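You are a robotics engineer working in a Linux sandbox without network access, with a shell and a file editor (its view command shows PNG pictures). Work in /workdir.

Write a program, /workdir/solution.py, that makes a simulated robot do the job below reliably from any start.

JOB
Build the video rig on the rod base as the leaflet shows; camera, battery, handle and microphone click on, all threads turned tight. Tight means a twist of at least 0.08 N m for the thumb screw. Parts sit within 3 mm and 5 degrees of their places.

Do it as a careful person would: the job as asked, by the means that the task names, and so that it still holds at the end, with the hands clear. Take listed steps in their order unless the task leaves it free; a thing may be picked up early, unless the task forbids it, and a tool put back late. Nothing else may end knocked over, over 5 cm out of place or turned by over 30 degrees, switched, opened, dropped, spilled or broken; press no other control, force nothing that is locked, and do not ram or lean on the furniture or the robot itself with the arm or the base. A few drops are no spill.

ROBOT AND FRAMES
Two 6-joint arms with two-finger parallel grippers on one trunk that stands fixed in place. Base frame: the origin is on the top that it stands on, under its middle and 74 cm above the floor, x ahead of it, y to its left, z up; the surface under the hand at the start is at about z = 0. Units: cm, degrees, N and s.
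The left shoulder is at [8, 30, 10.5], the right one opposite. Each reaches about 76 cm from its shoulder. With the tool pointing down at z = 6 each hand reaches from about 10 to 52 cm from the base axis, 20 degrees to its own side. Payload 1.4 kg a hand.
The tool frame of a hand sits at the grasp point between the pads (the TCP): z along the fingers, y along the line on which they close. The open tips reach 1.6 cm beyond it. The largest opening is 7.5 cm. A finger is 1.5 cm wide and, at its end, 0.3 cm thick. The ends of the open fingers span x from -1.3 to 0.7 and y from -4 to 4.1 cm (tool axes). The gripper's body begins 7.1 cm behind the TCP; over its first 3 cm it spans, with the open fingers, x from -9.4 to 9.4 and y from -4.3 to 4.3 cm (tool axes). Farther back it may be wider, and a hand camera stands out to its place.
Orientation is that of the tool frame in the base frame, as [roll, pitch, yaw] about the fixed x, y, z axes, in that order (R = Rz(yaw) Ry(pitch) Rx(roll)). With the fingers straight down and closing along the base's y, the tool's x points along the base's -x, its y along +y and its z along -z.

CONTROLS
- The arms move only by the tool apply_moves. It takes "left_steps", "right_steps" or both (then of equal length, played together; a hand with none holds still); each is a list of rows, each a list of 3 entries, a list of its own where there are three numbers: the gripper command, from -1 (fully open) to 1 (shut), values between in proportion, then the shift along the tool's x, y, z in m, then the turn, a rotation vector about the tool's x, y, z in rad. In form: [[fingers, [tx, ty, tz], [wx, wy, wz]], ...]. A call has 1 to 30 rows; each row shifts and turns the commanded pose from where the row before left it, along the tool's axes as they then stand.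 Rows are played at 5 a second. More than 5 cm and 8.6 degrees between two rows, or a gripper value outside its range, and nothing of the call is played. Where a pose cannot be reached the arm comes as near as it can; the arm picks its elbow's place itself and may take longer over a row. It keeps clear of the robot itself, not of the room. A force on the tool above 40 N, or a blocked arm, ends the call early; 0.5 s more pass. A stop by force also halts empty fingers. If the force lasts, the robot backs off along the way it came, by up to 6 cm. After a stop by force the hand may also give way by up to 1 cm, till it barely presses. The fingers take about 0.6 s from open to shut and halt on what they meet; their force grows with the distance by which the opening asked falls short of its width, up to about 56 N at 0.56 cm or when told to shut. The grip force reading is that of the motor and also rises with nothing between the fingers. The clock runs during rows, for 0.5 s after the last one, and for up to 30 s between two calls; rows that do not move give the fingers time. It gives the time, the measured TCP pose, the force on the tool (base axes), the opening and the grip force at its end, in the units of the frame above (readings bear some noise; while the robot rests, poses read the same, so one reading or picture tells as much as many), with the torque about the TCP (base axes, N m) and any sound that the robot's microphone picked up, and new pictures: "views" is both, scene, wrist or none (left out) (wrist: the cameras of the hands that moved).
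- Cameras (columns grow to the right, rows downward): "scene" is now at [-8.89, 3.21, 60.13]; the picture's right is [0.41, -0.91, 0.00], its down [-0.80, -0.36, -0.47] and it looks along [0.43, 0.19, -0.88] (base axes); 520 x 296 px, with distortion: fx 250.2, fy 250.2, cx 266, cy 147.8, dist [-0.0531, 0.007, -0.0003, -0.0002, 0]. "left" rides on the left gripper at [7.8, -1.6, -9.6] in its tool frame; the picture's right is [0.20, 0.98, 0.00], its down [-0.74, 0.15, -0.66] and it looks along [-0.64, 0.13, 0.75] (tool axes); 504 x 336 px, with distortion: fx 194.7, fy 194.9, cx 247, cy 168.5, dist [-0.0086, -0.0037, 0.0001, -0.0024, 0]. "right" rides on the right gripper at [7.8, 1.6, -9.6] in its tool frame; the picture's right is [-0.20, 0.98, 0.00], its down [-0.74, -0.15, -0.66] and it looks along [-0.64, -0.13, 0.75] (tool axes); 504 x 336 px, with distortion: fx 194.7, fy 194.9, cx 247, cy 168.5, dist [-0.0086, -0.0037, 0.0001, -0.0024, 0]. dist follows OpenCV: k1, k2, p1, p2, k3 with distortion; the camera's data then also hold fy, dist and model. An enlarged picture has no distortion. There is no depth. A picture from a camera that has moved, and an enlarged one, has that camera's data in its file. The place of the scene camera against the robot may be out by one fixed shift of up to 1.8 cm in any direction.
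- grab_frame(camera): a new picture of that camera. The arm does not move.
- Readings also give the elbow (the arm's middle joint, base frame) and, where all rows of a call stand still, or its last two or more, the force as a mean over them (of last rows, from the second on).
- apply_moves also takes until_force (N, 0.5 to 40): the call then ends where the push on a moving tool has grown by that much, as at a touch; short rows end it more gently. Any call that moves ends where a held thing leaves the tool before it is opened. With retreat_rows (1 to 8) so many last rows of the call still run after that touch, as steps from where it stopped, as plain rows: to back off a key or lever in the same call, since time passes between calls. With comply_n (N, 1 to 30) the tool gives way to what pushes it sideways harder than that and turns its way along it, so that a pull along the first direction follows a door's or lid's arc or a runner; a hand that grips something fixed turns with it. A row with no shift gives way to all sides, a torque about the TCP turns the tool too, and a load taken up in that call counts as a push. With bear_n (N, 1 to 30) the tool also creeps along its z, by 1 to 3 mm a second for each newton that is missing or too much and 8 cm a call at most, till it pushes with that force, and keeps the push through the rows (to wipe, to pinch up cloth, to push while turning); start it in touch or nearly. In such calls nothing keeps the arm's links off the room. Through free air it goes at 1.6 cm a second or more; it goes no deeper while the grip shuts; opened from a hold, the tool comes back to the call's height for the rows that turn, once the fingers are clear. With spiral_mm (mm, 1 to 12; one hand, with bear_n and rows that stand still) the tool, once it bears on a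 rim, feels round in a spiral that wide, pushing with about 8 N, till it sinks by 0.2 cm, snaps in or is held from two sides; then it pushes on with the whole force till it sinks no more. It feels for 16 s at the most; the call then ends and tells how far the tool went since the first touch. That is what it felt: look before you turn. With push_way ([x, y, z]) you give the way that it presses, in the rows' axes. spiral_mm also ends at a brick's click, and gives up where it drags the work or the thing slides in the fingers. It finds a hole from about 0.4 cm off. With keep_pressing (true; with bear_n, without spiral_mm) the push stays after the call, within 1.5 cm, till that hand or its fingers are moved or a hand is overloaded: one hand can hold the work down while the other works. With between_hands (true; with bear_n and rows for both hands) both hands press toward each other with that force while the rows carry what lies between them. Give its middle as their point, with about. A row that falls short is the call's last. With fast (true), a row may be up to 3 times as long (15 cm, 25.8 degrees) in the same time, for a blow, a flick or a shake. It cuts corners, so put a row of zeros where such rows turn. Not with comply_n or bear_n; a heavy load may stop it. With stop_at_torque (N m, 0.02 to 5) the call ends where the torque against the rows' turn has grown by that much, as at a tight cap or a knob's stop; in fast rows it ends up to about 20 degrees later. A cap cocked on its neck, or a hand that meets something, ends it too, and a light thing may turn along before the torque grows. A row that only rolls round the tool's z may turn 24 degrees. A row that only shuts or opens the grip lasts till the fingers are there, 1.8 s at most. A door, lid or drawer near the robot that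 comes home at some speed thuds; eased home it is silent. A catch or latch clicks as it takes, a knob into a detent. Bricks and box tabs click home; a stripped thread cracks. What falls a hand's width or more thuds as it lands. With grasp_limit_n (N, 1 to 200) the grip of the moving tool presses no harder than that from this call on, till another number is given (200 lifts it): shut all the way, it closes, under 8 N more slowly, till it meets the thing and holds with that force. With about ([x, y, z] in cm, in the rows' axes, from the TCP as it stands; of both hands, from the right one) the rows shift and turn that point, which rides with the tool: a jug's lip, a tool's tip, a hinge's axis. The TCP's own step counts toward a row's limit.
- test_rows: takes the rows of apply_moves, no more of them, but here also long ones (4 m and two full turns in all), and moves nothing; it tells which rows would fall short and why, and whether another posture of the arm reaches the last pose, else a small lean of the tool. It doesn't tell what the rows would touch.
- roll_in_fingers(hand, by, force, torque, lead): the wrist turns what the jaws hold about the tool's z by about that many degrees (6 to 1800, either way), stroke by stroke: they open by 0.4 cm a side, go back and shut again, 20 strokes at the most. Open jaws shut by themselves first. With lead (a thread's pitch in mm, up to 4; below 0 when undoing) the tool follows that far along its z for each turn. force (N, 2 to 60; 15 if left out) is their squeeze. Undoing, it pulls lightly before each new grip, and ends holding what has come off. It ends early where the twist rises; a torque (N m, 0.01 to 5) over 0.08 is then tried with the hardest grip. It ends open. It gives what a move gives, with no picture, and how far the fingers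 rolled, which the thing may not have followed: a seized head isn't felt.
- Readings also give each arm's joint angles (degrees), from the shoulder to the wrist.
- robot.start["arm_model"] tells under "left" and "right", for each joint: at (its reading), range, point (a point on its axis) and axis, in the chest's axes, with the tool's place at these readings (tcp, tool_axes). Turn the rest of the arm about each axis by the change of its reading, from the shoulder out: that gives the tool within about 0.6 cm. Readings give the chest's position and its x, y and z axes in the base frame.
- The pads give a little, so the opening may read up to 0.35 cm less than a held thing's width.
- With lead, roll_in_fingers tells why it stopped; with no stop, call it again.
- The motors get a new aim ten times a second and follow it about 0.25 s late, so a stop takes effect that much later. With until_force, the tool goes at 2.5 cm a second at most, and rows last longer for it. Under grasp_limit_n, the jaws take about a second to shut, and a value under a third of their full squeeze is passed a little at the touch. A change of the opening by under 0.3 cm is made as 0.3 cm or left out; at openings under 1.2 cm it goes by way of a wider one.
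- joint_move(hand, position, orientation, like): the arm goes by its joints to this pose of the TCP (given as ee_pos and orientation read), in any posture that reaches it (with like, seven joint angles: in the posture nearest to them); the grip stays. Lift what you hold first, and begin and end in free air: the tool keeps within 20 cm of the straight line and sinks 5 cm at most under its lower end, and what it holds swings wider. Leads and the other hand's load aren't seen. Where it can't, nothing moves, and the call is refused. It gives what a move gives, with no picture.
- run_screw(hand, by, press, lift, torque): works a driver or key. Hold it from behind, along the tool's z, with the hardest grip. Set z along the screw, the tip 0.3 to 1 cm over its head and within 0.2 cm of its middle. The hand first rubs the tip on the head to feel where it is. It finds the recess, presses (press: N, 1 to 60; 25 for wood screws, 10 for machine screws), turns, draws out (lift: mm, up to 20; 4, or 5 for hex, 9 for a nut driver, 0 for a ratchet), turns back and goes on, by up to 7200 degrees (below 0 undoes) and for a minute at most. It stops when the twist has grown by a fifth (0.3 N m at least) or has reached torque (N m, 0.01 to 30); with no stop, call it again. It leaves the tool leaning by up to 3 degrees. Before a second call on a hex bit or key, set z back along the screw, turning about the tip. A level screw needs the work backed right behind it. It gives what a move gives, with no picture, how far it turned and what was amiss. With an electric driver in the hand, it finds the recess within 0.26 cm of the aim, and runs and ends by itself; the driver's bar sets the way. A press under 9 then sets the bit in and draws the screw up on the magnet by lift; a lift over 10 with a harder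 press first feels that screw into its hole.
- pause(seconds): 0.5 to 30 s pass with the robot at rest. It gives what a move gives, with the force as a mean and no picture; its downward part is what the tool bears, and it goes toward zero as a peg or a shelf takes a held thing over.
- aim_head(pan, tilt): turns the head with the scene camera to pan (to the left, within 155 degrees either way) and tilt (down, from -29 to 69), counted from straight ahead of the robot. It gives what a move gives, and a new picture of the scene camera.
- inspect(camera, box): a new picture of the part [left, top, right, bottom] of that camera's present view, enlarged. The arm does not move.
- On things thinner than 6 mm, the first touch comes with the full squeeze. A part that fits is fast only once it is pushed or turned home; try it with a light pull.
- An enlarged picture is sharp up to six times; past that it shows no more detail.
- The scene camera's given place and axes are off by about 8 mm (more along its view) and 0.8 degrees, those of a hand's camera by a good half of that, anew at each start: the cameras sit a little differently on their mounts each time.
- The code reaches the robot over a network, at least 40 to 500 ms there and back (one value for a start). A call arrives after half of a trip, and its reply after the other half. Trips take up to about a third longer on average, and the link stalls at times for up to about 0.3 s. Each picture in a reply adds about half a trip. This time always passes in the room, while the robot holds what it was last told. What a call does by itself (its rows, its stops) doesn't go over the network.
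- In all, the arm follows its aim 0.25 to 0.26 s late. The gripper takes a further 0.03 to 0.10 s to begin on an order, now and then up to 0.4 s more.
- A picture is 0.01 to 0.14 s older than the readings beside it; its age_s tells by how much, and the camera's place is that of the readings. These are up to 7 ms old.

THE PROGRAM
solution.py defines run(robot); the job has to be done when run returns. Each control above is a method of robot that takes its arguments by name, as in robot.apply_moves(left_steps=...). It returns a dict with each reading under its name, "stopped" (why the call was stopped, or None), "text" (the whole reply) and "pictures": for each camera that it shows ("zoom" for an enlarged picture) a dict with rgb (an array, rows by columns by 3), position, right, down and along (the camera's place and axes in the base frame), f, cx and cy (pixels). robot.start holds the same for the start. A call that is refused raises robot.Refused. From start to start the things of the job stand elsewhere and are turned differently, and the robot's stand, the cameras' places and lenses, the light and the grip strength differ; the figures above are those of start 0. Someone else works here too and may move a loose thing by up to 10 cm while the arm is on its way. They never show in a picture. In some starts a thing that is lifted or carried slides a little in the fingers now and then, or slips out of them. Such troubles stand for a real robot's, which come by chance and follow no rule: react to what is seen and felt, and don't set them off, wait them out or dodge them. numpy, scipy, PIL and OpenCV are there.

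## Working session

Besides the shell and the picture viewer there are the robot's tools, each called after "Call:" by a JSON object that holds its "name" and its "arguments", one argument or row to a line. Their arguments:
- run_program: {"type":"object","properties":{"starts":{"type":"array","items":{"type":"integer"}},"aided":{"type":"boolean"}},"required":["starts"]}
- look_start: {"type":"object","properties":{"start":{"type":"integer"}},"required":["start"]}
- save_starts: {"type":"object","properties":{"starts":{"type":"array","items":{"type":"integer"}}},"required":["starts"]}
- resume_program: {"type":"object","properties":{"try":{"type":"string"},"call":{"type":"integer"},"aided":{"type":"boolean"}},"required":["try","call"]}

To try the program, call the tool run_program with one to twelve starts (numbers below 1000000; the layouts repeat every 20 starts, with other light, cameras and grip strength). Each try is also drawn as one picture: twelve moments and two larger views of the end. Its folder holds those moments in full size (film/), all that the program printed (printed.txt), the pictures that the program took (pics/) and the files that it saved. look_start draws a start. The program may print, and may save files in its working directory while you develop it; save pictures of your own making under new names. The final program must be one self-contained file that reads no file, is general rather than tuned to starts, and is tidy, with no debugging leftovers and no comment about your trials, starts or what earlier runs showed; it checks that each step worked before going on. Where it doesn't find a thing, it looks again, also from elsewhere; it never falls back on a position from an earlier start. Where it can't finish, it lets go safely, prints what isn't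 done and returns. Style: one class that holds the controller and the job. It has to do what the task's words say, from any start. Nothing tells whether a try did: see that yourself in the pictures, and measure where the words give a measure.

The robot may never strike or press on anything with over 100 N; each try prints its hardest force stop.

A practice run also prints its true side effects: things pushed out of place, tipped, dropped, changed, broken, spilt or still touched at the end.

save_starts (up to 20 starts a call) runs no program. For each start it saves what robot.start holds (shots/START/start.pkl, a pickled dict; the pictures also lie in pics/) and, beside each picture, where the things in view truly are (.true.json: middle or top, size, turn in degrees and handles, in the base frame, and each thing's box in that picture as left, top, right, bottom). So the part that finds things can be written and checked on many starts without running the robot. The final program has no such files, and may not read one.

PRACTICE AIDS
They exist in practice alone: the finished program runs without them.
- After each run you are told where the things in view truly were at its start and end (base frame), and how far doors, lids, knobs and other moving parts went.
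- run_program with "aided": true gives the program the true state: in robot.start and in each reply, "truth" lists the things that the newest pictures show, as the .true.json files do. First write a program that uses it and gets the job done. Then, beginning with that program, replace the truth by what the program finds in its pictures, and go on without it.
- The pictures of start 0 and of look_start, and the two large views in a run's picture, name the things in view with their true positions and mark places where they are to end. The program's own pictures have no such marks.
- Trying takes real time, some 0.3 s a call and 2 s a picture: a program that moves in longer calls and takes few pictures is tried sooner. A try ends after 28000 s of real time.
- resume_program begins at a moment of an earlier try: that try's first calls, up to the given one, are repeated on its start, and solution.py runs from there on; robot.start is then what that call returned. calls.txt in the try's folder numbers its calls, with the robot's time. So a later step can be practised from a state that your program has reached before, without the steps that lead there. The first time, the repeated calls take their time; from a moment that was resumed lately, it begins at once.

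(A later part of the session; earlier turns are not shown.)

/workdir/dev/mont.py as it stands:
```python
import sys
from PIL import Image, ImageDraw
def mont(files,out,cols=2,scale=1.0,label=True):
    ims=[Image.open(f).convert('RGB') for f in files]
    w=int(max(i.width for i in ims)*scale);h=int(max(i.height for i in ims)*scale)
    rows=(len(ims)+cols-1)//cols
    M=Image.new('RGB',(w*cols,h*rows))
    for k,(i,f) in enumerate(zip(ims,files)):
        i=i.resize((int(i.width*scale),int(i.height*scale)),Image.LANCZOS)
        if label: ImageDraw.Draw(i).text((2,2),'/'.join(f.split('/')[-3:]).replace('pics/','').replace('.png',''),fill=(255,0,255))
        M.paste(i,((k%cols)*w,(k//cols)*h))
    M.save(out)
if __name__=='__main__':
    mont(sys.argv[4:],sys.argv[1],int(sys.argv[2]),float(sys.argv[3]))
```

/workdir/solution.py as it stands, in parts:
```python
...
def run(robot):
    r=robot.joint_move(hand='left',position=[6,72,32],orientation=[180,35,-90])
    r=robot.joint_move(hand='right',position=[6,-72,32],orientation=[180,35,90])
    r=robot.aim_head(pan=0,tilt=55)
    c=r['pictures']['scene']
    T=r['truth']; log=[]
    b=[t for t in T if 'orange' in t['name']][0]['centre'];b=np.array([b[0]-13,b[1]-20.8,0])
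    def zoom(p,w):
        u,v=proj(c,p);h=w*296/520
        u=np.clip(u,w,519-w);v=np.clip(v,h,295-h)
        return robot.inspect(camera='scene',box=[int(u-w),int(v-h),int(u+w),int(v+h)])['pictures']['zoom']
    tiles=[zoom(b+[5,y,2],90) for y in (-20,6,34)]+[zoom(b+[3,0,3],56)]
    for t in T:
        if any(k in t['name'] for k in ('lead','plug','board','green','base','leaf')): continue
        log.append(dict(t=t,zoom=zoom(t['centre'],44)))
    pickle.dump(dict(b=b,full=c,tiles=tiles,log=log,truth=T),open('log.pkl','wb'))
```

```bash
cd /workdir; cat dev/geo.py dev/models.py dev/viz.py dev/k2.py
```

```text
import itertools
from types import SimpleNamespace

import cv2
import numpy as np
from scipy.spatial import ConvexHull
from scipy.spatial.transform import Rotation

X, Y, Z = np.eye(3)


# ---------------------------------------------------------------- rigid motions

def unit(v):
    return v / (np.linalg.norm(v, axis=-1, keepdims=True) + 1e-12)


def turn(axis, angle):
    """Rotation matrices about a coordinate axis (0, 1 or 2), in radians."""
    angle = np.asarray(angle, float)
    i, j = (axis + 1) % 3, (axis + 2) % 3
    out = np.zeros(angle.shape + (3, 3))
    out[..., axis, axis] = 1
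    out[..., i, i] = out[..., j, j] = np.cos(angle)
    out[..., j, i] = np.sin(angle)
    out[..., i, j] = -np.sin(angle)
    return out


def frame(position=(0, 0, 0), axes=np.eye(3)):
    position, axes = np.asarray(position, float), np.asarray(axes, float)
    out = np.zeros(np.broadcast_shapes(position.shape[:-1], axes.shape[:-2]) + (4, 4))
    out[..., :3, :3], out[..., :3, 3], out[..., 3, 3] = axes, position, 1
    return out


def inverse(pose):
    back = np.swapaxes(pose[..., :3, :3], -1, -2)
    return frame(-(back @ pose[..., :3, 3:])[..., 0], back)


def carry(pose, points):
    """Points (n, 3) taken through one pose or a stack of poses."""
    return points @ np.swapaxes(pose[..., :3, :3], -1, -2) + pose[..., None, :3, 3]


def shifted(pose, by):
    return frame(pose[..., :3, 3] + by, pose[..., :3, :3])


def from_twist(twist):
    return frame(twist[..., :3], Rotation.from_rotvec(twist[..., 3:]).as_matrix())


def to_twist(pose):
    return np.concatenate([pose[..., :3, 3], Rotation.from_matrix(pose[..., :3, :3]).as_rotvec()], -1)


def adjoint(pose):
    out = np.zeros((6, 6))
    out[:3, :3] = out[3:, 3:] = pose[:3, :3]
    out[:3, 3:] = np.cross(pose[:3, 3], pose[:3, :3], axis=0)
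    return out


def spread(shift, degrees):
    """Covariance of a pose from standard deviations in cm and degrees."""
    return np.diag(np.r_[np.broadcast_to(shift, 3), np.radians(np.broadcast_to(degrees, 3))] ** 2)


# ---------------------------------------------------------------- shapes

def solid(points, colour, rounding=0.0, rings=()):
    """A convex solid, grown by a rounding radius, with the rims of its holes as rings."""
    points = np.asarray(points, float)
    hull = ConvexHull(points)
    normals = hull.equations[:, :3]
    edges = []
    for face, (corners, others) in enumerate(zip(hull.simplices, hull.neighbors)):
        for k, other in enumerate(others):
            bend = normals[face] @ normals[other]
            if other > face and bend < 0.9999:
                a, b = points[np.delete(corners, k)]
                edges.append((a, b, normals[face], normals[other], bend < 0.8 and rounding < 0.3, rounding))
    for ring, normal in rings:
        edges += [(a, b, normal, normal, True, 0.0) for a, b in zip(ring, np.roll(ring, -1, 0))]
    planes = hull.equations[np.unique(hull.equations.round(4) + 0.0, axis=0, return_index=True)[1]]
    middle = (points.min(0) + points.max(0)) / 2
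    return SimpleNamespace(points=points, colour=colour, rounding=rounding, edges=edges,
                           faces=points[hull.simplices], face_normals=normals,
                           normals=planes[:, :3], offsets=rounding - planes[:, 3], middle=middle,
                           radius=np.linalg.norm(points - middle, axis=1).max() + rounding)


def corners(xs, ys, zs):
    return np.array(list(itertools.product(*[np.atleast_1d(s) for s in (xs, ys, zs)])), float)


def both(half, middle=0.0):
    return middle - half, middle + half


def box(xs, ys, zs, colour, rounding=0.0, rings=()):
    inner = [(low + rounding, high - rounding) for low, high in (xs, ys, zs)]
    return solid(corners(*inner), colour, rounding, rings)


def circle(middle, radius, axis, sides=24):
    angle = (np.arange(sides) + 0.5) * 2 * np.pi / sides
    u, v = np.eye(3)[(axis + 1) % 3], np.eye(3)[(axis + 2) % 3]
    return np.asarray(middle) + 1.003 * radius * (np.outer(np.cos(angle), u) + np.outer(np.sin(angle), v))


def drum(axis, profile, colour, middle=(0, 0, 0), rings=()):
    """A solid of revolution from (place along the axis, radius) pairs."""
    points = [circle(np.array(middle) + along * np.eye(3)[axis], radius, axis) for along, radius in profile]
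    return solid(np.vstack(points), colour, 0.0, rings)


def rectangle(xs, ys, z):
    return corners(xs, ys, z)[[0, 1, 3, 2]]


def foot(half_x, ys, top, colour, depth=0.6, chamfer=0.3):
    """The chamfered plug under a part that clicks on."""
    tip = corners(both(half_x - chamfer), (ys[0] + chamfer, ys[1] - chamfer), top - depth)
    return solid(np.vstack([corners(both(half_x), ys, (top - depth + chamfer, top)), tip]), colour)


def shape(solids, step=0.25):
    """Solids joined to one rigid shape, with their edges cut into short pieces."""
    rows = []
    for owner, part in enumerate(solids):
        for a, b, left, right, crease, rounding in part.edges:
            length = np.linalg.norm(b - a)
            count = max(1, round(length / max(step, length / 60)))
            for share in (np.arange(count) + 0.5) / count:
                rows.append(np.r_[a + share * (b - a), (b - a) / length, left, right,
                                  crease, rounding, length / count, owner])
    rows = np.array(rows)
    points = np.vstack([part.points for part in solids])
    middle = (points.min(0) + points.max(0)) / 2
    return SimpleNamespace(solids=solids, points=points, middle=middle,
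                           radius=max(np.linalg.norm(s.points - middle, axis=1).max() + s.rounding for s in solids),
                           at=rows[:, :3], along=rows[:, 3:6], left=rows[:, 6:9], right=rows[:, 9:12],
                           crease=rows[:, 12] > 0, rounding=rows[:, 13], length=rows[:, 14],
                           owner=rows[:, 15].astype(int))


def hidden(model, eye, points, owner=None, margin=-0.03):
    """Which points the model hides from the eye, all in the model's frame."""
    out = np.zeros(len(points), bool)
    rays = points - eye
    reach = np.linalg.norm(rays, axis=1)
    for index, part in enumerate(model.solids):
        to_middle = part.middle - eye
        ahead = np.clip(rays @ to_middle / reach, 0, reach)
        near = to_middle @ to_middle - 2 * ahead * (rays @ to_middle) / reach + ahead ** 2
        near = (near < (part.radius + margin) ** 2) & ~out
        if owner is not None:
            near &= owner != index
        if not near.any():
            continue
        slope = rays[near] @ part.normals.T
        slope[np.abs(slope) < 1e-9] = 1e-9
        cross = (part.offsets + margin - part.normals @ eye) / slope
        enter = np.where(slope < 0, cross, 0).max(1)
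        out[near] = enter < np.where(slope > 0, cross, 1).min(1).clip(max=1)
    return out


def outline(model, eye):
    """The edge pieces of a model that show from the eye: points, directions and outward sides."""
    to_eye = eye - model.at
    left = np.einsum("ij,ij->i", to_eye, model.left) > model.rounding
    right = np.einsum("ij,ij->i", to_eye, model.right) > model.rounding
    rim = left != right
    keep = np.flatnonzero(rim | (model.crease & left))
    rim, mean = rim[keep], unit(model.left[keep] + model.right[keep])
    side = unit(np.cross(model.along[keep], to_eye[keep]))
    side *= np.where(np.einsum("ij,ij->i", side, mean) < 0, -1, 1)[:, None]
    points = model.at[keep] + model.rounding[keep, None] * np.where(rim[:, None], side, mean)
    seen = ~hidden(model, eye, points, model.owner[keep])
    keep = keep[seen]
    return SimpleNamespace(at=points[seen], along=model.along[keep], side=side[seen], rim=rim[seen],
                           length=model.length[keep], owner=model.owner[keep])


def select(record, keep):
    return SimpleNamespace(**{key: value[keep] for key, value in vars(record).items()})


# ---------------------------------------------------------------- pictures

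def make_view(picture):
    """A picture without lens distortion, with its camera's given pose."""
    rgb, f = np.asarray(picture["rgb"], np.uint8), float(picture["f"])
    centre = np.array([picture["cx"], picture["cy"]], float) - PIXEL_MIDDLE
    if picture.get("dist") is not None:
        lens = np.array([[f, 0, centre[0]], [0, picture.get("fy", f), centre[1]], [0, 0, 1]])
        plain = np.array([[f, 0, centre[0]], [0, f, centre[1]], [0, 0, 1]])
        grid = cv2.initUndistortRectifyMap(lens, np.asarray(picture["dist"], float), None, plain,
                                           rgb.shape[1::-1], cv2.CV_32FC1)
        rgb = cv2.remap(rgb, *grid, cv2.INTER_CUBIC, borderMode=cv2.BORDER_REPLICATE)
    axes = np.array([picture["right"], picture["down"], picture["along"]], float).T
    return SimpleNamespace(image=rgb.astype(np.float32), f=f, centre=centre, size=np.array(rgb.shape[1::-1]),
                           given=frame(picture["position"], Rotation.from_matrix(axes).as_matrix()),
                           edge_maps=None, colours=None)


PIXEL_MIDDLE = 0.5


def project(view, points):
    return view.centre + view.f * points[..., :2] / np.maximum(points[..., 2:], 0.5)


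def in_picture(view, pixels, border=3):
    return np.all((pixels > border) & (pixels < view.size - 1 - border), -1)


def edge_maps(view):
    """For eight edge directions, each pixel's distance to the nearest such edge."""
    if view.edge_maps is None:
        soft = cv2.GaussianBlur(np.log(view.image + 25), (0, 0), 1.0)
        dx, dy = (cv2.Sobel(soft, cv2.CV_32F, *order) / 8 for order in ((1, 0), (0, 1)))
        best = (dx ** 2 + dy ** 2).argmax(2)[..., None]
        dx, dy = (np.take_along_axis(d, best, 2)[..., 0] for d in (dx, dy))
        edges = cv2.Canny((dx * 1000).astype(np.int16), (dy * 1000).astype(np.int16), 22, 45, L2gradient=True) > 0
        angle = np.arctan2(dy, dx) * 8 / np.pi
        view.edge_maps = np.stack([cv2.distanceTransform(
            np.uint8(~(edges & (np.abs((angle - k + 4) % 8 - 4) < 1))), cv2.DIST_L2, 3) for k in range(8)])
    return view.edge_maps


def pieces_in_view(view, model, pose, blocked=None, most=400):
    """Visible edge pieces of a model at a pose in the camera's frame, evenly thinned."""
    pieces = outline(model, inverse(pose)[:3, 3])
    points = carry(pose, pieces.at)
    pieces.pixel = project(view, points)
    run = project(view, points + 0.01 * pieces.along @ pose[:3, :3].T) - pieces.pixel
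    out = project(view, points + 0.01 * pieces.side @ pose[:3, :3].T) - pieces.pixel
    normal = unit(run[:, ::-1] * [1, -1])
    pieces.normal = normal * np.where(np.sum(normal * out, 1) < 0, -1, 1)[:, None]
    pieces.span = np.linalg.norm(run, axis=1) * 100 * pieces.length
    pieces.depth = points[:, 2]
    keep = in_picture(view, pieces.pixel) & (pieces.depth > 3)
    if blocked is not None and keep.any():
        keep[keep] = ~blocked(points[keep])
    pieces = select(pieces, keep)
    if len(pieces.span):
        total = np.cumsum(pieces.span)
        marks = np.arange(1, total[-1], max(3, total[-1] / most))
        pieces = select(pieces, np.unique(np.searchsorted(total, marks)))
    return pieces


def edge_candidates(view, pieces, reach):
    """Places and contrasts of the edges met along each piece's normal."""
    steps = np.arange(-reach - 2, reach + 2.5, 1.0)
    along = pieces.normal[:, ::-1] * [1, -1]
    profile = 0
    for aside in (-2, -1, 0, 1, 2):
        at = (pieces.pixel + aside * along)[:, None] + steps[:, None] * pieces.normal[:, None]
        profile = profile + cv2.remap(view.image, at.astype(np.float32), None, cv2.INTER_LINEAR,
                                      borderMode=cv2.BORDER_REPLICATE) / 5
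    change = profile[:, 2:] - profile[:, :-2]
    slope = np.linalg.norm(change, axis=2)
    contrast = np.linalg.norm(change / (profile[:, 2:] + profile[:, :-2] + 50), axis=2)[:, 1:-1]
    before, here, after = slope[:, :-2], slope[:, 1:-1], slope[:, 2:]
    peak = (here > before) & (here >= after)
    place = steps[2:-2] + np.where(peak, 0.5 * (after - before) / np.maximum(2 * here - before - after, 1e-6), 0)
    return place, peak * np.clip((contrast - 0.025) / 0.15, 0, 1)


def pixel_rates(view, pose, pieces):
    """How far each piece moves along its normal for a twist of the model in its own frame."""
    points = carry(pose, pieces.at)
    slant = np.sum(pieces.normal * points[:, :2], 1) / points[:, 2]
    rate = (np.c_[pieces.normal, -slant] * (view.f / points[:, 2:])) @ pose[:3, :3]
    return np.c_[rate, np.cross(pieces.at, rate)]


def coarse_search(view, pieces, pose, cov, rng):
    """The twist, drawn from the prior, that best lays the pieces on the picture's edges."""
    pieces = select(pieces, np.linspace(0, len(pieces.at) - 1, min(120, len(pieces.at))).astype(int))
    maps = edge_maps(view)
    kind = np.round(np.arctan2(pieces.normal[:, 1], pieces.normal[:, 0]) * 8 / np.pi).astype(int) % 8
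    values, vectors = np.linalg.eigh(cov)
    root = vectors * np.sqrt(values.clip(0))
    rates = pixel_rates(view, pose, pieces) @ root
    width = np.sqrt(np.mean(np.sum(rates ** 2, 1)))
    draws = np.vstack([np.zeros(6), 1.3 * rng.standard_normal((1500, 6))])
    for scale in (0.35, 0.22, 0.13, 0.08, 0.05):
        pixels = project(view, carry(pose @ from_twist(draws @ root.T), pieces.at))
        column, row = np.moveaxis(np.clip(pixels + 0.5, 0, view.size - 1).astype(int), -1, 0)
        blur = max(1.5, scale * width)
        score = np.mean(1 / (1 + (maps[kind, row, column] / blur) ** 2), 1) - 0.004 * np.sum(draws ** 2, 1)
        best = draws[np.argsort(-score)[:25]]
        draws = np.vstack([best, np.repeat(best, 24, 0) + 1.3 * scale * rng.standard_normal((600, 6))])
    return root @ best[0]


def track(view, model, pose, cov, rng, blocked=None):
    """Fit a model to a picture from a prior pose in the camera's frame.

    Gives the pose, the picture's information about it, and the share of edges that were found.
    """
    pieces = pieces_in_view(view, model, pose, blocked)
    if len(pieces.at) < 12:
        return None
    rates = pixel_rates(view, pose, pieces)
    width = np.sqrt(np.mean(np.sum(rates @ cov * rates, 1)))
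    twist = coarse_search(view, pieces, pose, cov, rng) if width > 2.5 else np.zeros(6)
    prior = np.linalg.inv(cov + 1e-10 * np.eye(6))
    for blurs in ((np.clip(0.25 * width, 3, 6), 3, 2.2), (2.2, 1.5, 1.1), (1.1, 0.8, 0.8)):
        now = pose @ from_twist(twist)
        pieces = pieces_in_view(view, model, now, blocked)
        if len(pieces.at) < 12:
            return None
        place, contrast = edge_candidates(view, pieces, int(2.5 * blurs[0]) + 3)
        rates = pixel_rates(view, now, pieces)
        slack = 0.02 * view.f / pieces.depth
        noise = (0.4 ** 2 + slack ** 2) * max(1.0, len(slack) / 25)
        step = np.zeros(6)
        for blur in np.repeat(blurs, 2):
            miss = place - (rates @ step)[:, None]
            chance = contrast * np.exp(-0.5 * miss ** 2 / (blur ** 2 + slack ** 2)[:, None])
            total = chance.sum(1)
            found = total / (total + 0.12)
            error = np.sum(chance * place, 1) / (total + 1e-9)
            weighted = rates.T * (found / noise)
            info, pull = weighted @ rates, weighted @ error
            step = np.linalg.solve(info + prior, pull - prior @ twist)
        twist = to_twist(from_twist(twist) @ from_twist(step))
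    return SimpleNamespace(pose=pose @ from_twist(twist), twist=twist, info=info, pull=pull - info @ step,
                           share=float(np.mean(found) / 0.85), count=len(found), surprise=float(twist @ prior @ twist),
                           pieces=pieces, found=found, error=error - rates @ step, rates=rates, noise=noise)
from geo import *
PAR=dict(
 bench=dict(bw=4.6,fw=5.8,f0=-8.5,f1=8.0,fz=1.4,cw=1.6,c0=-1.8,c1=4.6,sd=0.6,tw=1.65,t0=-7.7,t1=-4.5,hy=7.4,hr=.3,rz=2.8,rr=.9,
   hx0=8.7,hx1=17.3,hy0=13.2,hy1=22.8,hz=3.0,sx=11.5,sy0=1.0,sy1=5.5,sh=1.1,sz=2.4,shr=.35,mx=16.0,my=-11.0,mhx=1.6,mhy=1.9,mz=1.8,
   rx0=-1.5,rx1=7.0,ry0=33.5,ry1=42.5,rh=.5,rtop=2.0),
 rod=dict(c=.15),
 screw=dict(h0=.25,hr=.95,hc=.12,n0=-.35,nr=.5,sr=.25),
 support=dict(top=2.8,pw=1.3,pt=.7,hz=1.3,hr=.85,r=.08,pr=.2),
 hood=dict(cw=4.3,c1=4.0,cz=2.4,hz=1.3,hr=.85,bw=4.1,b1=3.6,bz=9.6,b0z=2.4,fz0=1.0,s0=.85,s1=2.65,sw=3.6,sh=.4,f0w=4.1,f0z0=2.4,f0z1=9.6),
 slide=dict(top=7.2,tw=1.6,win=2.9,w0=.6,w1=6.6,r=.08),
 camera=dict(h=6.4,r=.5,lz=3.2,lr=2.4,l1=11.4,fw=1.55,f0=-2.6,f1=3.8,fc=.3,sw=1.6,sl=2.2,st=7.2,iw=.9,il=1.6,g0=6.8,g1=9.5,o0=9.9,o1=10.5,w0=5.2),
 battery=dict(r=.4,fw=1.6,fl=1.6,fc=.3),
 handle=dict(b0=2.6,b1=4.7,bw=1.2,r=.5,pw=1.3,pl=2.0,pt=.5,sw=.8,sl=1.0,hw=1.25,hl=1.35,fw=.9,fl=1.6,iw=.8,il=.9,fc=.25,hz=4.7),
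 mic=dict(az=2.45,r=1.0,y0=-5.25,f0=.1,f1=3.95,c0=.4,c1=.5,e=.85,rw=.75,rl=1.0,r0=.4,r1=1.6,pw=1.1,pl=1.15,pt=.4,fw=.8,fl=.9,fc=.25),
)
def build(name,P):
    p=SimpleNamespace(**P)
    if name=='bench':
        rings=[(rectangle(both(p.cw),(p.c0,p.c1),4.8),Z),(rectangle(both(p.tw),(p.t0,p.t1),4.8),Z)]
        for x in (-3,3): rings+=[(circle((x,p.hy,4.8),p.hr,2,12),Z),(circle((x,9,p.rz),p.rr,1),Y)]
        for w,ys in ((p.cw,(p.c0,p.c1)),(p.tw,(p.t0,p.t1))):
            R=rectangle(both(w),ys,4.8-p.sd)
            for k in range(4):
                a,b=R[k],R[(k+1)%4];n=unit(R.mean(0)-(a+b)/2)
                rings.append((np.array([a+unit(b-a)*.5,b-unit(b-a)*.5]),n))
        s=[box(both(p.bw),both(9),(.8,4.8),'dark',0,rings),box(both(p.fw),(p.f0,p.f1),(.8,p.fz),'dark',.15),
           box((p.hx0,p.hx1),(p.hy0,p.hy1),(.8,p.hz),'dark',.1),box(both(p.mhx,p.mx),both(p.mhy,p.my),(.8,p.mz),'dark',.08),
           box((-10,21),(-35.5,48.5),(0,.8),'board')]
        for y in (p.sy0,p.sy1): s.append(box(both(p.sh,p.sx),both(p.sh,y),(.8,p.sz),'dark',.08,[(circle((p.sx,y,p.sz),p.shr,2,12),Z)]))
        for y in (p.ry0,p.ry1): s.append(box((p.rx0,p.rx1),both(p.rh,y),(.8,p.rtop),'dark',.15))
    if name=='rod': s=[drum(1,[(-7,.75-p.c),(-7+p.c,.75),(7-p.c,.75),(7,.75-p.c)],'steel')]
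    if name=='screw':
        s=[drum(2,[(p.h0,p.hr-p.hc),(p.h0+p.hc,p.hr),(1.4-p.hc,p.hr),(1.4,p.hr-p.hc)],'red'),drum(2,[(p.n0,p.nr),(p.h0,p.nr)],'red'),drum(2,[(-1.4,p.sr),(p.n0,p.sr)],'steel')]
    if name=='support':
        rings=[(circle((x,y*.9,p.hz),p.hr,1),y*Y) for x in (-3,3) for y in (-1,1)]
        s=[box(both(4.3),both(.9),(0,p.top),'red',p.r,rings),box(both(p.pw),both(p.pt),(p.top-.2,4),'dark',p.pr)]
    if name=='hood':
        rings=[(rectangle(both(p.sw),both(p.sh,y),p.bz),Z) for y in (p.s0,p.s1)]
        s=[box(both(p.cw),(0,p.c1),(0,p.cz),'dark',.05,[(circle((x,0,p.hz),p.hr,1),-Y) for x in (-3,3)]),box(both(p.bw),(0,p.b1),(p.b0z,p.bz),'dark',0,rings),
           solid(np.vstack([corners(both(p.f0w),p.b1,(p.f0z0,p.f0z1)),corners(both(5.4),6.4,(p.fz0,10.6))]),'dark')]
    if name=='slide':
        rings=[(corners(both(p.win),y*.3,(p.w0,p.w1))[[0,1,3,2]],y*Y) for y in (-1,1)]
        s=[box(both(3.5),both(.3),(0,p.top),'orange',p.r,rings),box(both(p.tw),both(.3),(p.top-.2,9.4),'orange',p.r)]
    if name=='camera':
        m=(0,0,p.lz)
        s=[box(both(2.8),both(3.6),(0,p.h),'white',p.r),drum(1,[(3.6,p.lr),(p.o0,p.lr)],'dark',m),drum(1,[(p.o0,p.lr),(p.o1,p.lr)],'orange',m),drum(1,[(p.o1,p.lr),(p.l1,p.lr)],'dark',m),
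           foot(p.fw,(p.f0,p.f1),0,'dark',.6,p.fc),box(both(p.sw),both(p.sl),(p.h,p.st),'dark',.08,[(rectangle(both(p.iw),both(p.il),p.st),Z)])]
    if name=='battery': s=[box(both(2.6),both(2.0),(0,7.0),'blue',p.r),foot(p.fw,both(p.fl),0,'dark',.6,p.fc)]
    if name=='handle':
        s=[box(both(p.bw),both(4.8),(p.b0,p.b1),'brown',p.r),box(both(p.pw),both(p.pl),(0,p.pt),'dark',.08),box(both(p.sw),both(p.sl),(p.pt-.1,p.b0+.1),'dark',.15),
           box(both(p.hw),both(p.hl),(p.hz,5.4),'dark',.08,[(rectangle(both(p.iw),both(p.il),5.4),Z)]),foot(p.fw,both(p.fl),0,'dark',.6,p.fc)]
    if name=='mic':
        m=(0,0,p.az)
        s=[drum(1,[(p.y0,p.r),(p.f0,p.r)],'dark',m),drum(1,[(p.f0,p.r),(p.f0+p.c0,1.35),(p.f1-p.c1,1.35),(p.f1,p.e)],'foam',m),box(both(p.rw),both(p.rl),(p.r0,p.r1),'red',.15),
           box(both(p.pw),both(p.pl),(0,p.pt),'dark',.08),foot(p.fw,both(p.fl),0,'dark',.6,p.fc)]
    return shape(s)
from geo import *
import json
def load(f):
    j=json.load(open(f[:-3]+'json'));j['rgb']=cv2.imread(f)[...,::-1];return make_view(j)
def draw(view,items,scale=2,gamma=.7,crop=False,label=''):
    im=np.uint8(255*(view.image.clip(0,255)/255)**gamma)
    im=cv2.resize(im,None,fx=scale,fy=scale,interpolation=cv2.INTER_CUBIC)[...,::-1].copy()
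    allp=[]
    for it in items:
        if isinstance(it,tuple): pc=pieces_in_view(view,it[0],it[1],None,1500);px=pc.pixel;f=np.full(len(px),-1)
        elif it is None: continue
        else: px=project(view,carry(it.pose,it.pieces.at));f=it.found
        allp.append(px)
        for p,k in zip(px,f):
            c=(255,255,0) if k<0 else (0,255,0) if k>.5 else (255,0,255)
            cv2.circle(im,tuple(np.int32(((p+.5)*scale-.5)*8)),8,c,-1,cv2.LINE_AA,3)
    if crop and allp and len(np.vstack(allp)):
        p=np.vstack(allp)*scale;a=np.maximum(p.min(0)-20,0).astype(int);b=(p.max(0)+20).astype(int);im=im[a[1]:b[1],a[0]:b[0]].copy()
    cv2.putText(im,label,(2,14),0,.5,(255,0,0),1,cv2.LINE_AA)
    return im
def sheet(ims,out,cols,size=None):
    if size:
        ims=[cv2.resize(i,None,fx=(s:=min(size[0]/i.shape[1],size[1]/i.shape[0])),fy=s,interpolation=cv2.INTER_AREA if s<1 else cv2.INTER_CUBIC) for i in ims]
    w=max(i.shape[1] for i in ims);h=max(i.shape[0] for i in ims);rows=(len(ims)+cols-1)//cols
    M=np.zeros((h*rows,w*cols,3),np.uint8)
    for k,i in enumerate(ims): M[k//cols*h:k//cols*h+i.shape[0],k%cols*w:k%cols*w+i.shape[1]]=i
    cv2.imwrite(out,M)
import numpy as np
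from scipy.spatial.transform import Rotation as Rot
def rot(axis,a):
    a=np.asarray(a,float);c,s=np.cos(a),np.sin(a)
    i,j=(axis+1)%3,(axis+2)%3
    R=np.zeros(a.shape+(3,3));R[...,axis,axis]=1;R[...,i,i]=c;R[...,j,j]=c;R[...,i,j]=-s;R[...,j,i]=s
    return R
BASE={'left':np.array([6,30,10.5]),'right':np.array([6,-30,10.5])}
L1,L2,L3,BEND=26.4,25.23,7.4,np.radians(13.77);TOOL=np.array([4.4,0,16.6])
def canon(h,j):
    j=np.radians(j);s=-1 if h=='left' else 1
    return np.array([s*j[0],j[1],j[3],j[4],s*(j[5]-np.pi/2),s*j[6]])
def fk(h,q):
    q=np.asarray(q);a,b,c,d,e,f=np.moveaxis(q,-1,0)
    r=2+L1*np.sin(b)+L2*np.sin(b+c-BEND)+L3*np.sin(b+c+d)
    z=L1*np.cos(b)+L2*np.cos(b+c-BEND)+L3*np.cos(b+c+d)
    R=rot(2,a)@rot(1,b+c+d)@rot(0,e)@rot(2,f)
    T=np.zeros(q.shape[:-1]+(4,4));T[...,3,3]=1;T[...,:3,:3]=R
    T[...,:3,3]=BASE[h]+np.stack([r*np.cos(a),r*np.sin(a),z],-1)+R@TOOL
    return T
def ik(h,T):
    R=T[...,:3,:3];W=T[...,:3,3]-R@TOOL-BASE[h]
    a=np.arctan2(W[...,1],W[...,0]);M=rot(2,-a)@R
    e=-np.arcsin(np.clip(M[...,1,2],-1,1));s=np.arctan2(M[...,0,2],M[...,2,2]);f=np.arctan2(M[...,1,0],M[...,1,1])
    s=np.where(s<-np.pi/2+1,s+2*np.pi,s)
    r=np.hypot(W[...,0],W[...,1])-2-L3*np.sin(s);z=W[...,2]-L3*np.cos(s)
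    k=np.arccos(np.clip((r*r+z*z-L1*L1-L2*L2)/(2*L1*L2),-1,1))
    b=np.arctan2(r,z)-np.arctan2(L2*np.sin(k),L1+L2*np.cos(k))
    return np.stack([a,b,k+BEND,s-b-k-BEND,e,f],-1)
def pose(r,h):
    T=np.eye(4);T[:3,:3]=Rot.from_euler('xyz',r[h+'_orientation'],degrees=True).as_matrix();T[:3,3]=r[h+'_ee_pos'];return T
def row(A,B,g):
    D=np.linalg.inv(A)@B
    return [g,list(D[:3,3]/100),list(Rot.from_matrix(D[:3,:3]).as_rotvec())]
LO=np.radians([-148,-88,2,-88,-88,-118]);HI=np.radians([148,118,175,88,88,118])
def ok(h,T,m=4):
    q=ik(h,T);return np.all((q>LO+np.radians(m))&(q<HI-np.radians(m)),-1)&(q[...,2]>np.radians(25))
def tool(yaw,lean=0,side=0):
    return rot(2,np.radians(yaw))@rot(1,np.radians(180-lean))@rot(0,np.radians(side))
def mk(R,p):
    T=np.eye(4);T[:3,:3]=R;T[:3,3]=p;return T
def proj(c,p):
    d=np.array(p)-c['position']; z=d@c['along']
    x,y=d@c['right']/z,d@c['down']/z
    r2=x*x+y*y; k=1+c['dist'][0]*r2+c['dist'][1]*r2*r2 if 'dist' in c else 1
    return c['cx']+c['f']*x*k, c['cy']+c['f']*y*k
def goq(robot,h,q0,q1,g=-1):
    n=int(np.abs(q1-q0).max()/np.radians(3))+1
    Ts=fk(h,np.linspace(q0,q1,n+1));rows=[row(a,b,g) for a,b in zip(Ts[:-1],Ts[1:])]
    for i in range(0,n,30): r=robot.apply_moves(**{h+'_steps':rows[i:i+30]})
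    return r
```

```bash
cd /workdir; sed -i "s/position=\[6,72,32\],orientation=\[180,35,-90\]/position=[10,70,30],orientation=[180,35,-95]/; s/position=\[6,-72,32\],orientation=\[180,35,90\]/position=[10,-70,30],orientation=[180,35,95]/" solution.py; head -8 solution.py; ls runs/010_start0/pics runs/011_start0/pics runs/009_start0/pics | head -60; cat runs/016_start0/printed.txt | tail -5
```

```text
import numpy as np, json, os, time, sys, pickle
sys.path.insert(0,'/workdir/dev')
from k2 import *
def run(robot):
    r=robot.joint_move(hand='left',position=[10,70,30],orientation=[180,35,-95])
    r=robot.joint_move(hand='right',position=[10,-70,30],orientation=[180,35,95])
    r=robot.aim_head(pan=0,tilt=55)
    c=r['pictures']['scene']
runs/009_start0/pics:
000_left.json
000_left.png
000_right.json
000_right.png
000_scene.json
000_scene.png
003_left.json
003_left.png
004_zoom.json
004_zoom.png
005_zoom.json
005_zoom.png
006_zoom.json
006_zoom.png
008_zoom.json
008_zoom.png
009_zoom.json
009_zoom.png
010_zoom.json
010_zoom.png
011_zoom.json
011_zoom.png
012_zoom.json
012_zoom.png
013_zoom.json
013_zoom.png
014_zoom.json
014_zoom.png
015_zoom.json
015_zoom.png
016_zoom.json
016_zoom.png

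runs/010_start0/pics:
000_left.json
000_left.png
000_right.json
000_right.png
000_scene.json
000_scene.png
004_left.json
004_left.png
006_zoom.json
006_zoom.png
007_zoom.json
007_zoom.png
008_zoom.json
008_zoom.png
009_zoom.json
009_zoom.png

runs/011_start0/pics:
000_left.json
000_left.png
000_right.json
000_right.png
000_scene.json
000_scene.png
006_zoom.json
           ~~~~~~~~~~~~^^
Refused: it found no way there; nothing moved
```

Call:
{"name": "run_program", "arguments": {
  "starts": [0],
  "aided": true
}}

```text
start 0: the program ran to its end; ended at 14 s after 18 calls; force stops 0; side effects: none; picture: runs/017_start0/film.png
truly, at the start (base frame, cm): rig rod middle [22.4, 24.1, 1.5], turned 30.0 degrees; rig rod middle [43.2, 45.0, 1.5], turned 75.0 degrees; matte box hood middle [17.1, 50.2, 6.1], turned 13.0 degrees; orange filter slide middle [38.0, 27.8, 5.8], turned -90.0 degrees; green filter slide middle [38.0, 22.2, 5.8], turned -90.0 degrees; thumb screw middle [35.2, 31.6, 1.8], turned 60.0 degrees; thumb screw middle [45.5, 19.2, 1.7], turned 169.0 degrees; box camera middle [12.5, -15.3, 3.1], turned 138.0 degrees; block battery middle [36.7, -24.6, 2.8], turned -144.0 degrees; top handle middle [44.6, -15.3, 2.1], turned -174.0 degrees; rig microphone middle [36.7, -4.6, 2.0], turned 79.0 degrees; white lead middle [37.0, -33.0, 0.3]; green lead middle [37.0, -36.5, 0.3]; yellow lead middle [37.0, -40.0, 0.3]; white plug middle [54.0, -33.0, 0.6], turned -90.0 degrees; green plug middle [54.3, -36.4, 0.6], turned -90.0 degrees
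truly, at the end (base frame, cm): rig rod middle [22.4, 24.1, 1.5], turned 30.0 degrees; rig rod middle [43.2, 45.0, 1.5], turned 75.0 degrees; lens support middle [15.9, 36.5, 2.8], turned -101.0 degrees; matte box hood middle [17.1, 50.2, 6.1], turned 13.0 degrees; orange filter slide middle [38.0, 27.8, 5.8], turned -90.0 degrees; green filter slide middle [38.0, 22.2, 5.8], turned -90.0 degrees; thumb screw middle [35.2, 31.6, 1.8], turned 60.0 degrees; thumb screw middle [45.5, 19.2, 1.7], turned 169.0 degrees; box camera middle [12.5, -15.3, 3.1], turned 138.0 degrees; block battery middle [36.7, -24.6, 2.8], turned -144.0 degrees; top handle middle [44.6, -15.3, 2.1], turned -174.0 degrees; rig microphone middle [36.7, -4.6, 2.0], turned 79.0 degrees; red lead middle [37.0, 65.0, 0.3]; blue lead middle [37.0, 61.0, 0.3]; yellow plug middle [18.9, -40.1, 0.7], turned -90.0 degrees
```

```bash
cd /workdir; ls runs/017_start0/pics | grep png | tr '\n' ' '; python3 dev/mont.py /tmp/m.png 3 1 runs/017_start0/pics/003_scene.png runs/017_start0/pics/0{04,05,06,07,08,09,10,11,12,13,14,15,16,17,18}_zoom.png
```

```text
000_left.png 000_right.png 000_scene.png 003_scene.png 004_zoom.png 005_zoom.png 006_zoom.png 007_zoom.png 008_zoom.png 009_zoom.png 010_zoom.png 011_zoom.png 012_zoom.png 014_zoom.png 015_zoom.png 016_zoom.png 017_zoom.png 018_zoom.png 019_zoom.png Traceback (most recent call last):
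  File "/workdir/dev/mont.py", line 14, in <module>
    mont(sys.argv[4:],sys.argv[1],int(sys.argv[2]),float(sys.argv[3]))
    ~~~~^^^^^^^^^^^^^^^^^^^^^^^^^^^^^^^^^^^^^^^^^^^^^^^^^^^^^^^^^^^^^^
  File "/workdir/dev/mont.py", line 4, in mont
    ims=[Image.open(f).convert('RGB') for f in files]
         ~~~~~~~~~~^^^
    fp = builtins.open(filename, "rb")
FileNotFoundError: [Errno 2] No such file or directory: 'runs/017_start0/pics/013_zoom.png'
```

View /tmp/m.png

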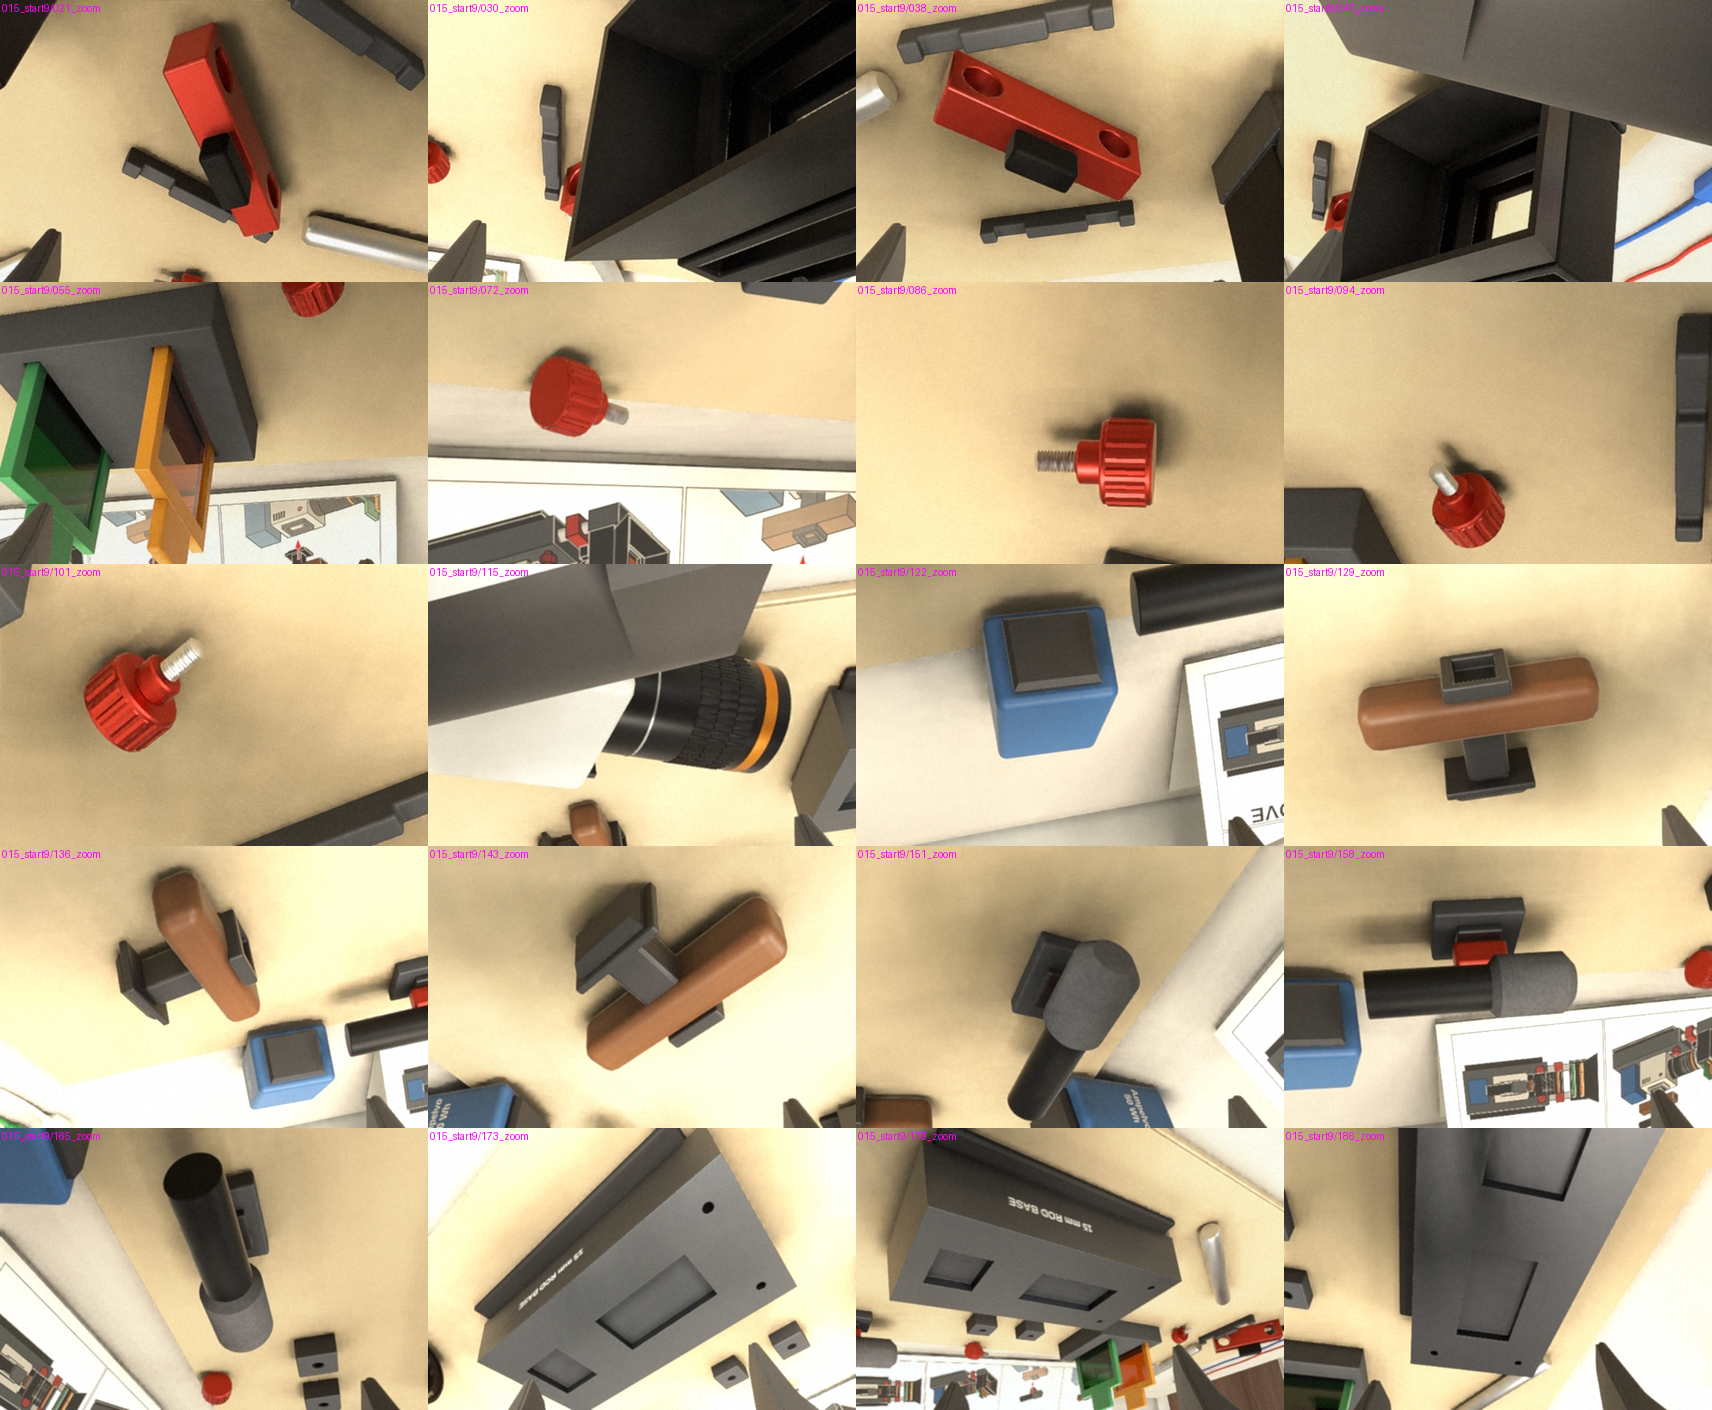

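```bash
cd /workdir; python3 dev/mont.py /tmp/m.png 3 1 runs/017_start0/pics/003_scene.png runs/017_start0/pics/*_zoom.png
```

```text
(no output)
```

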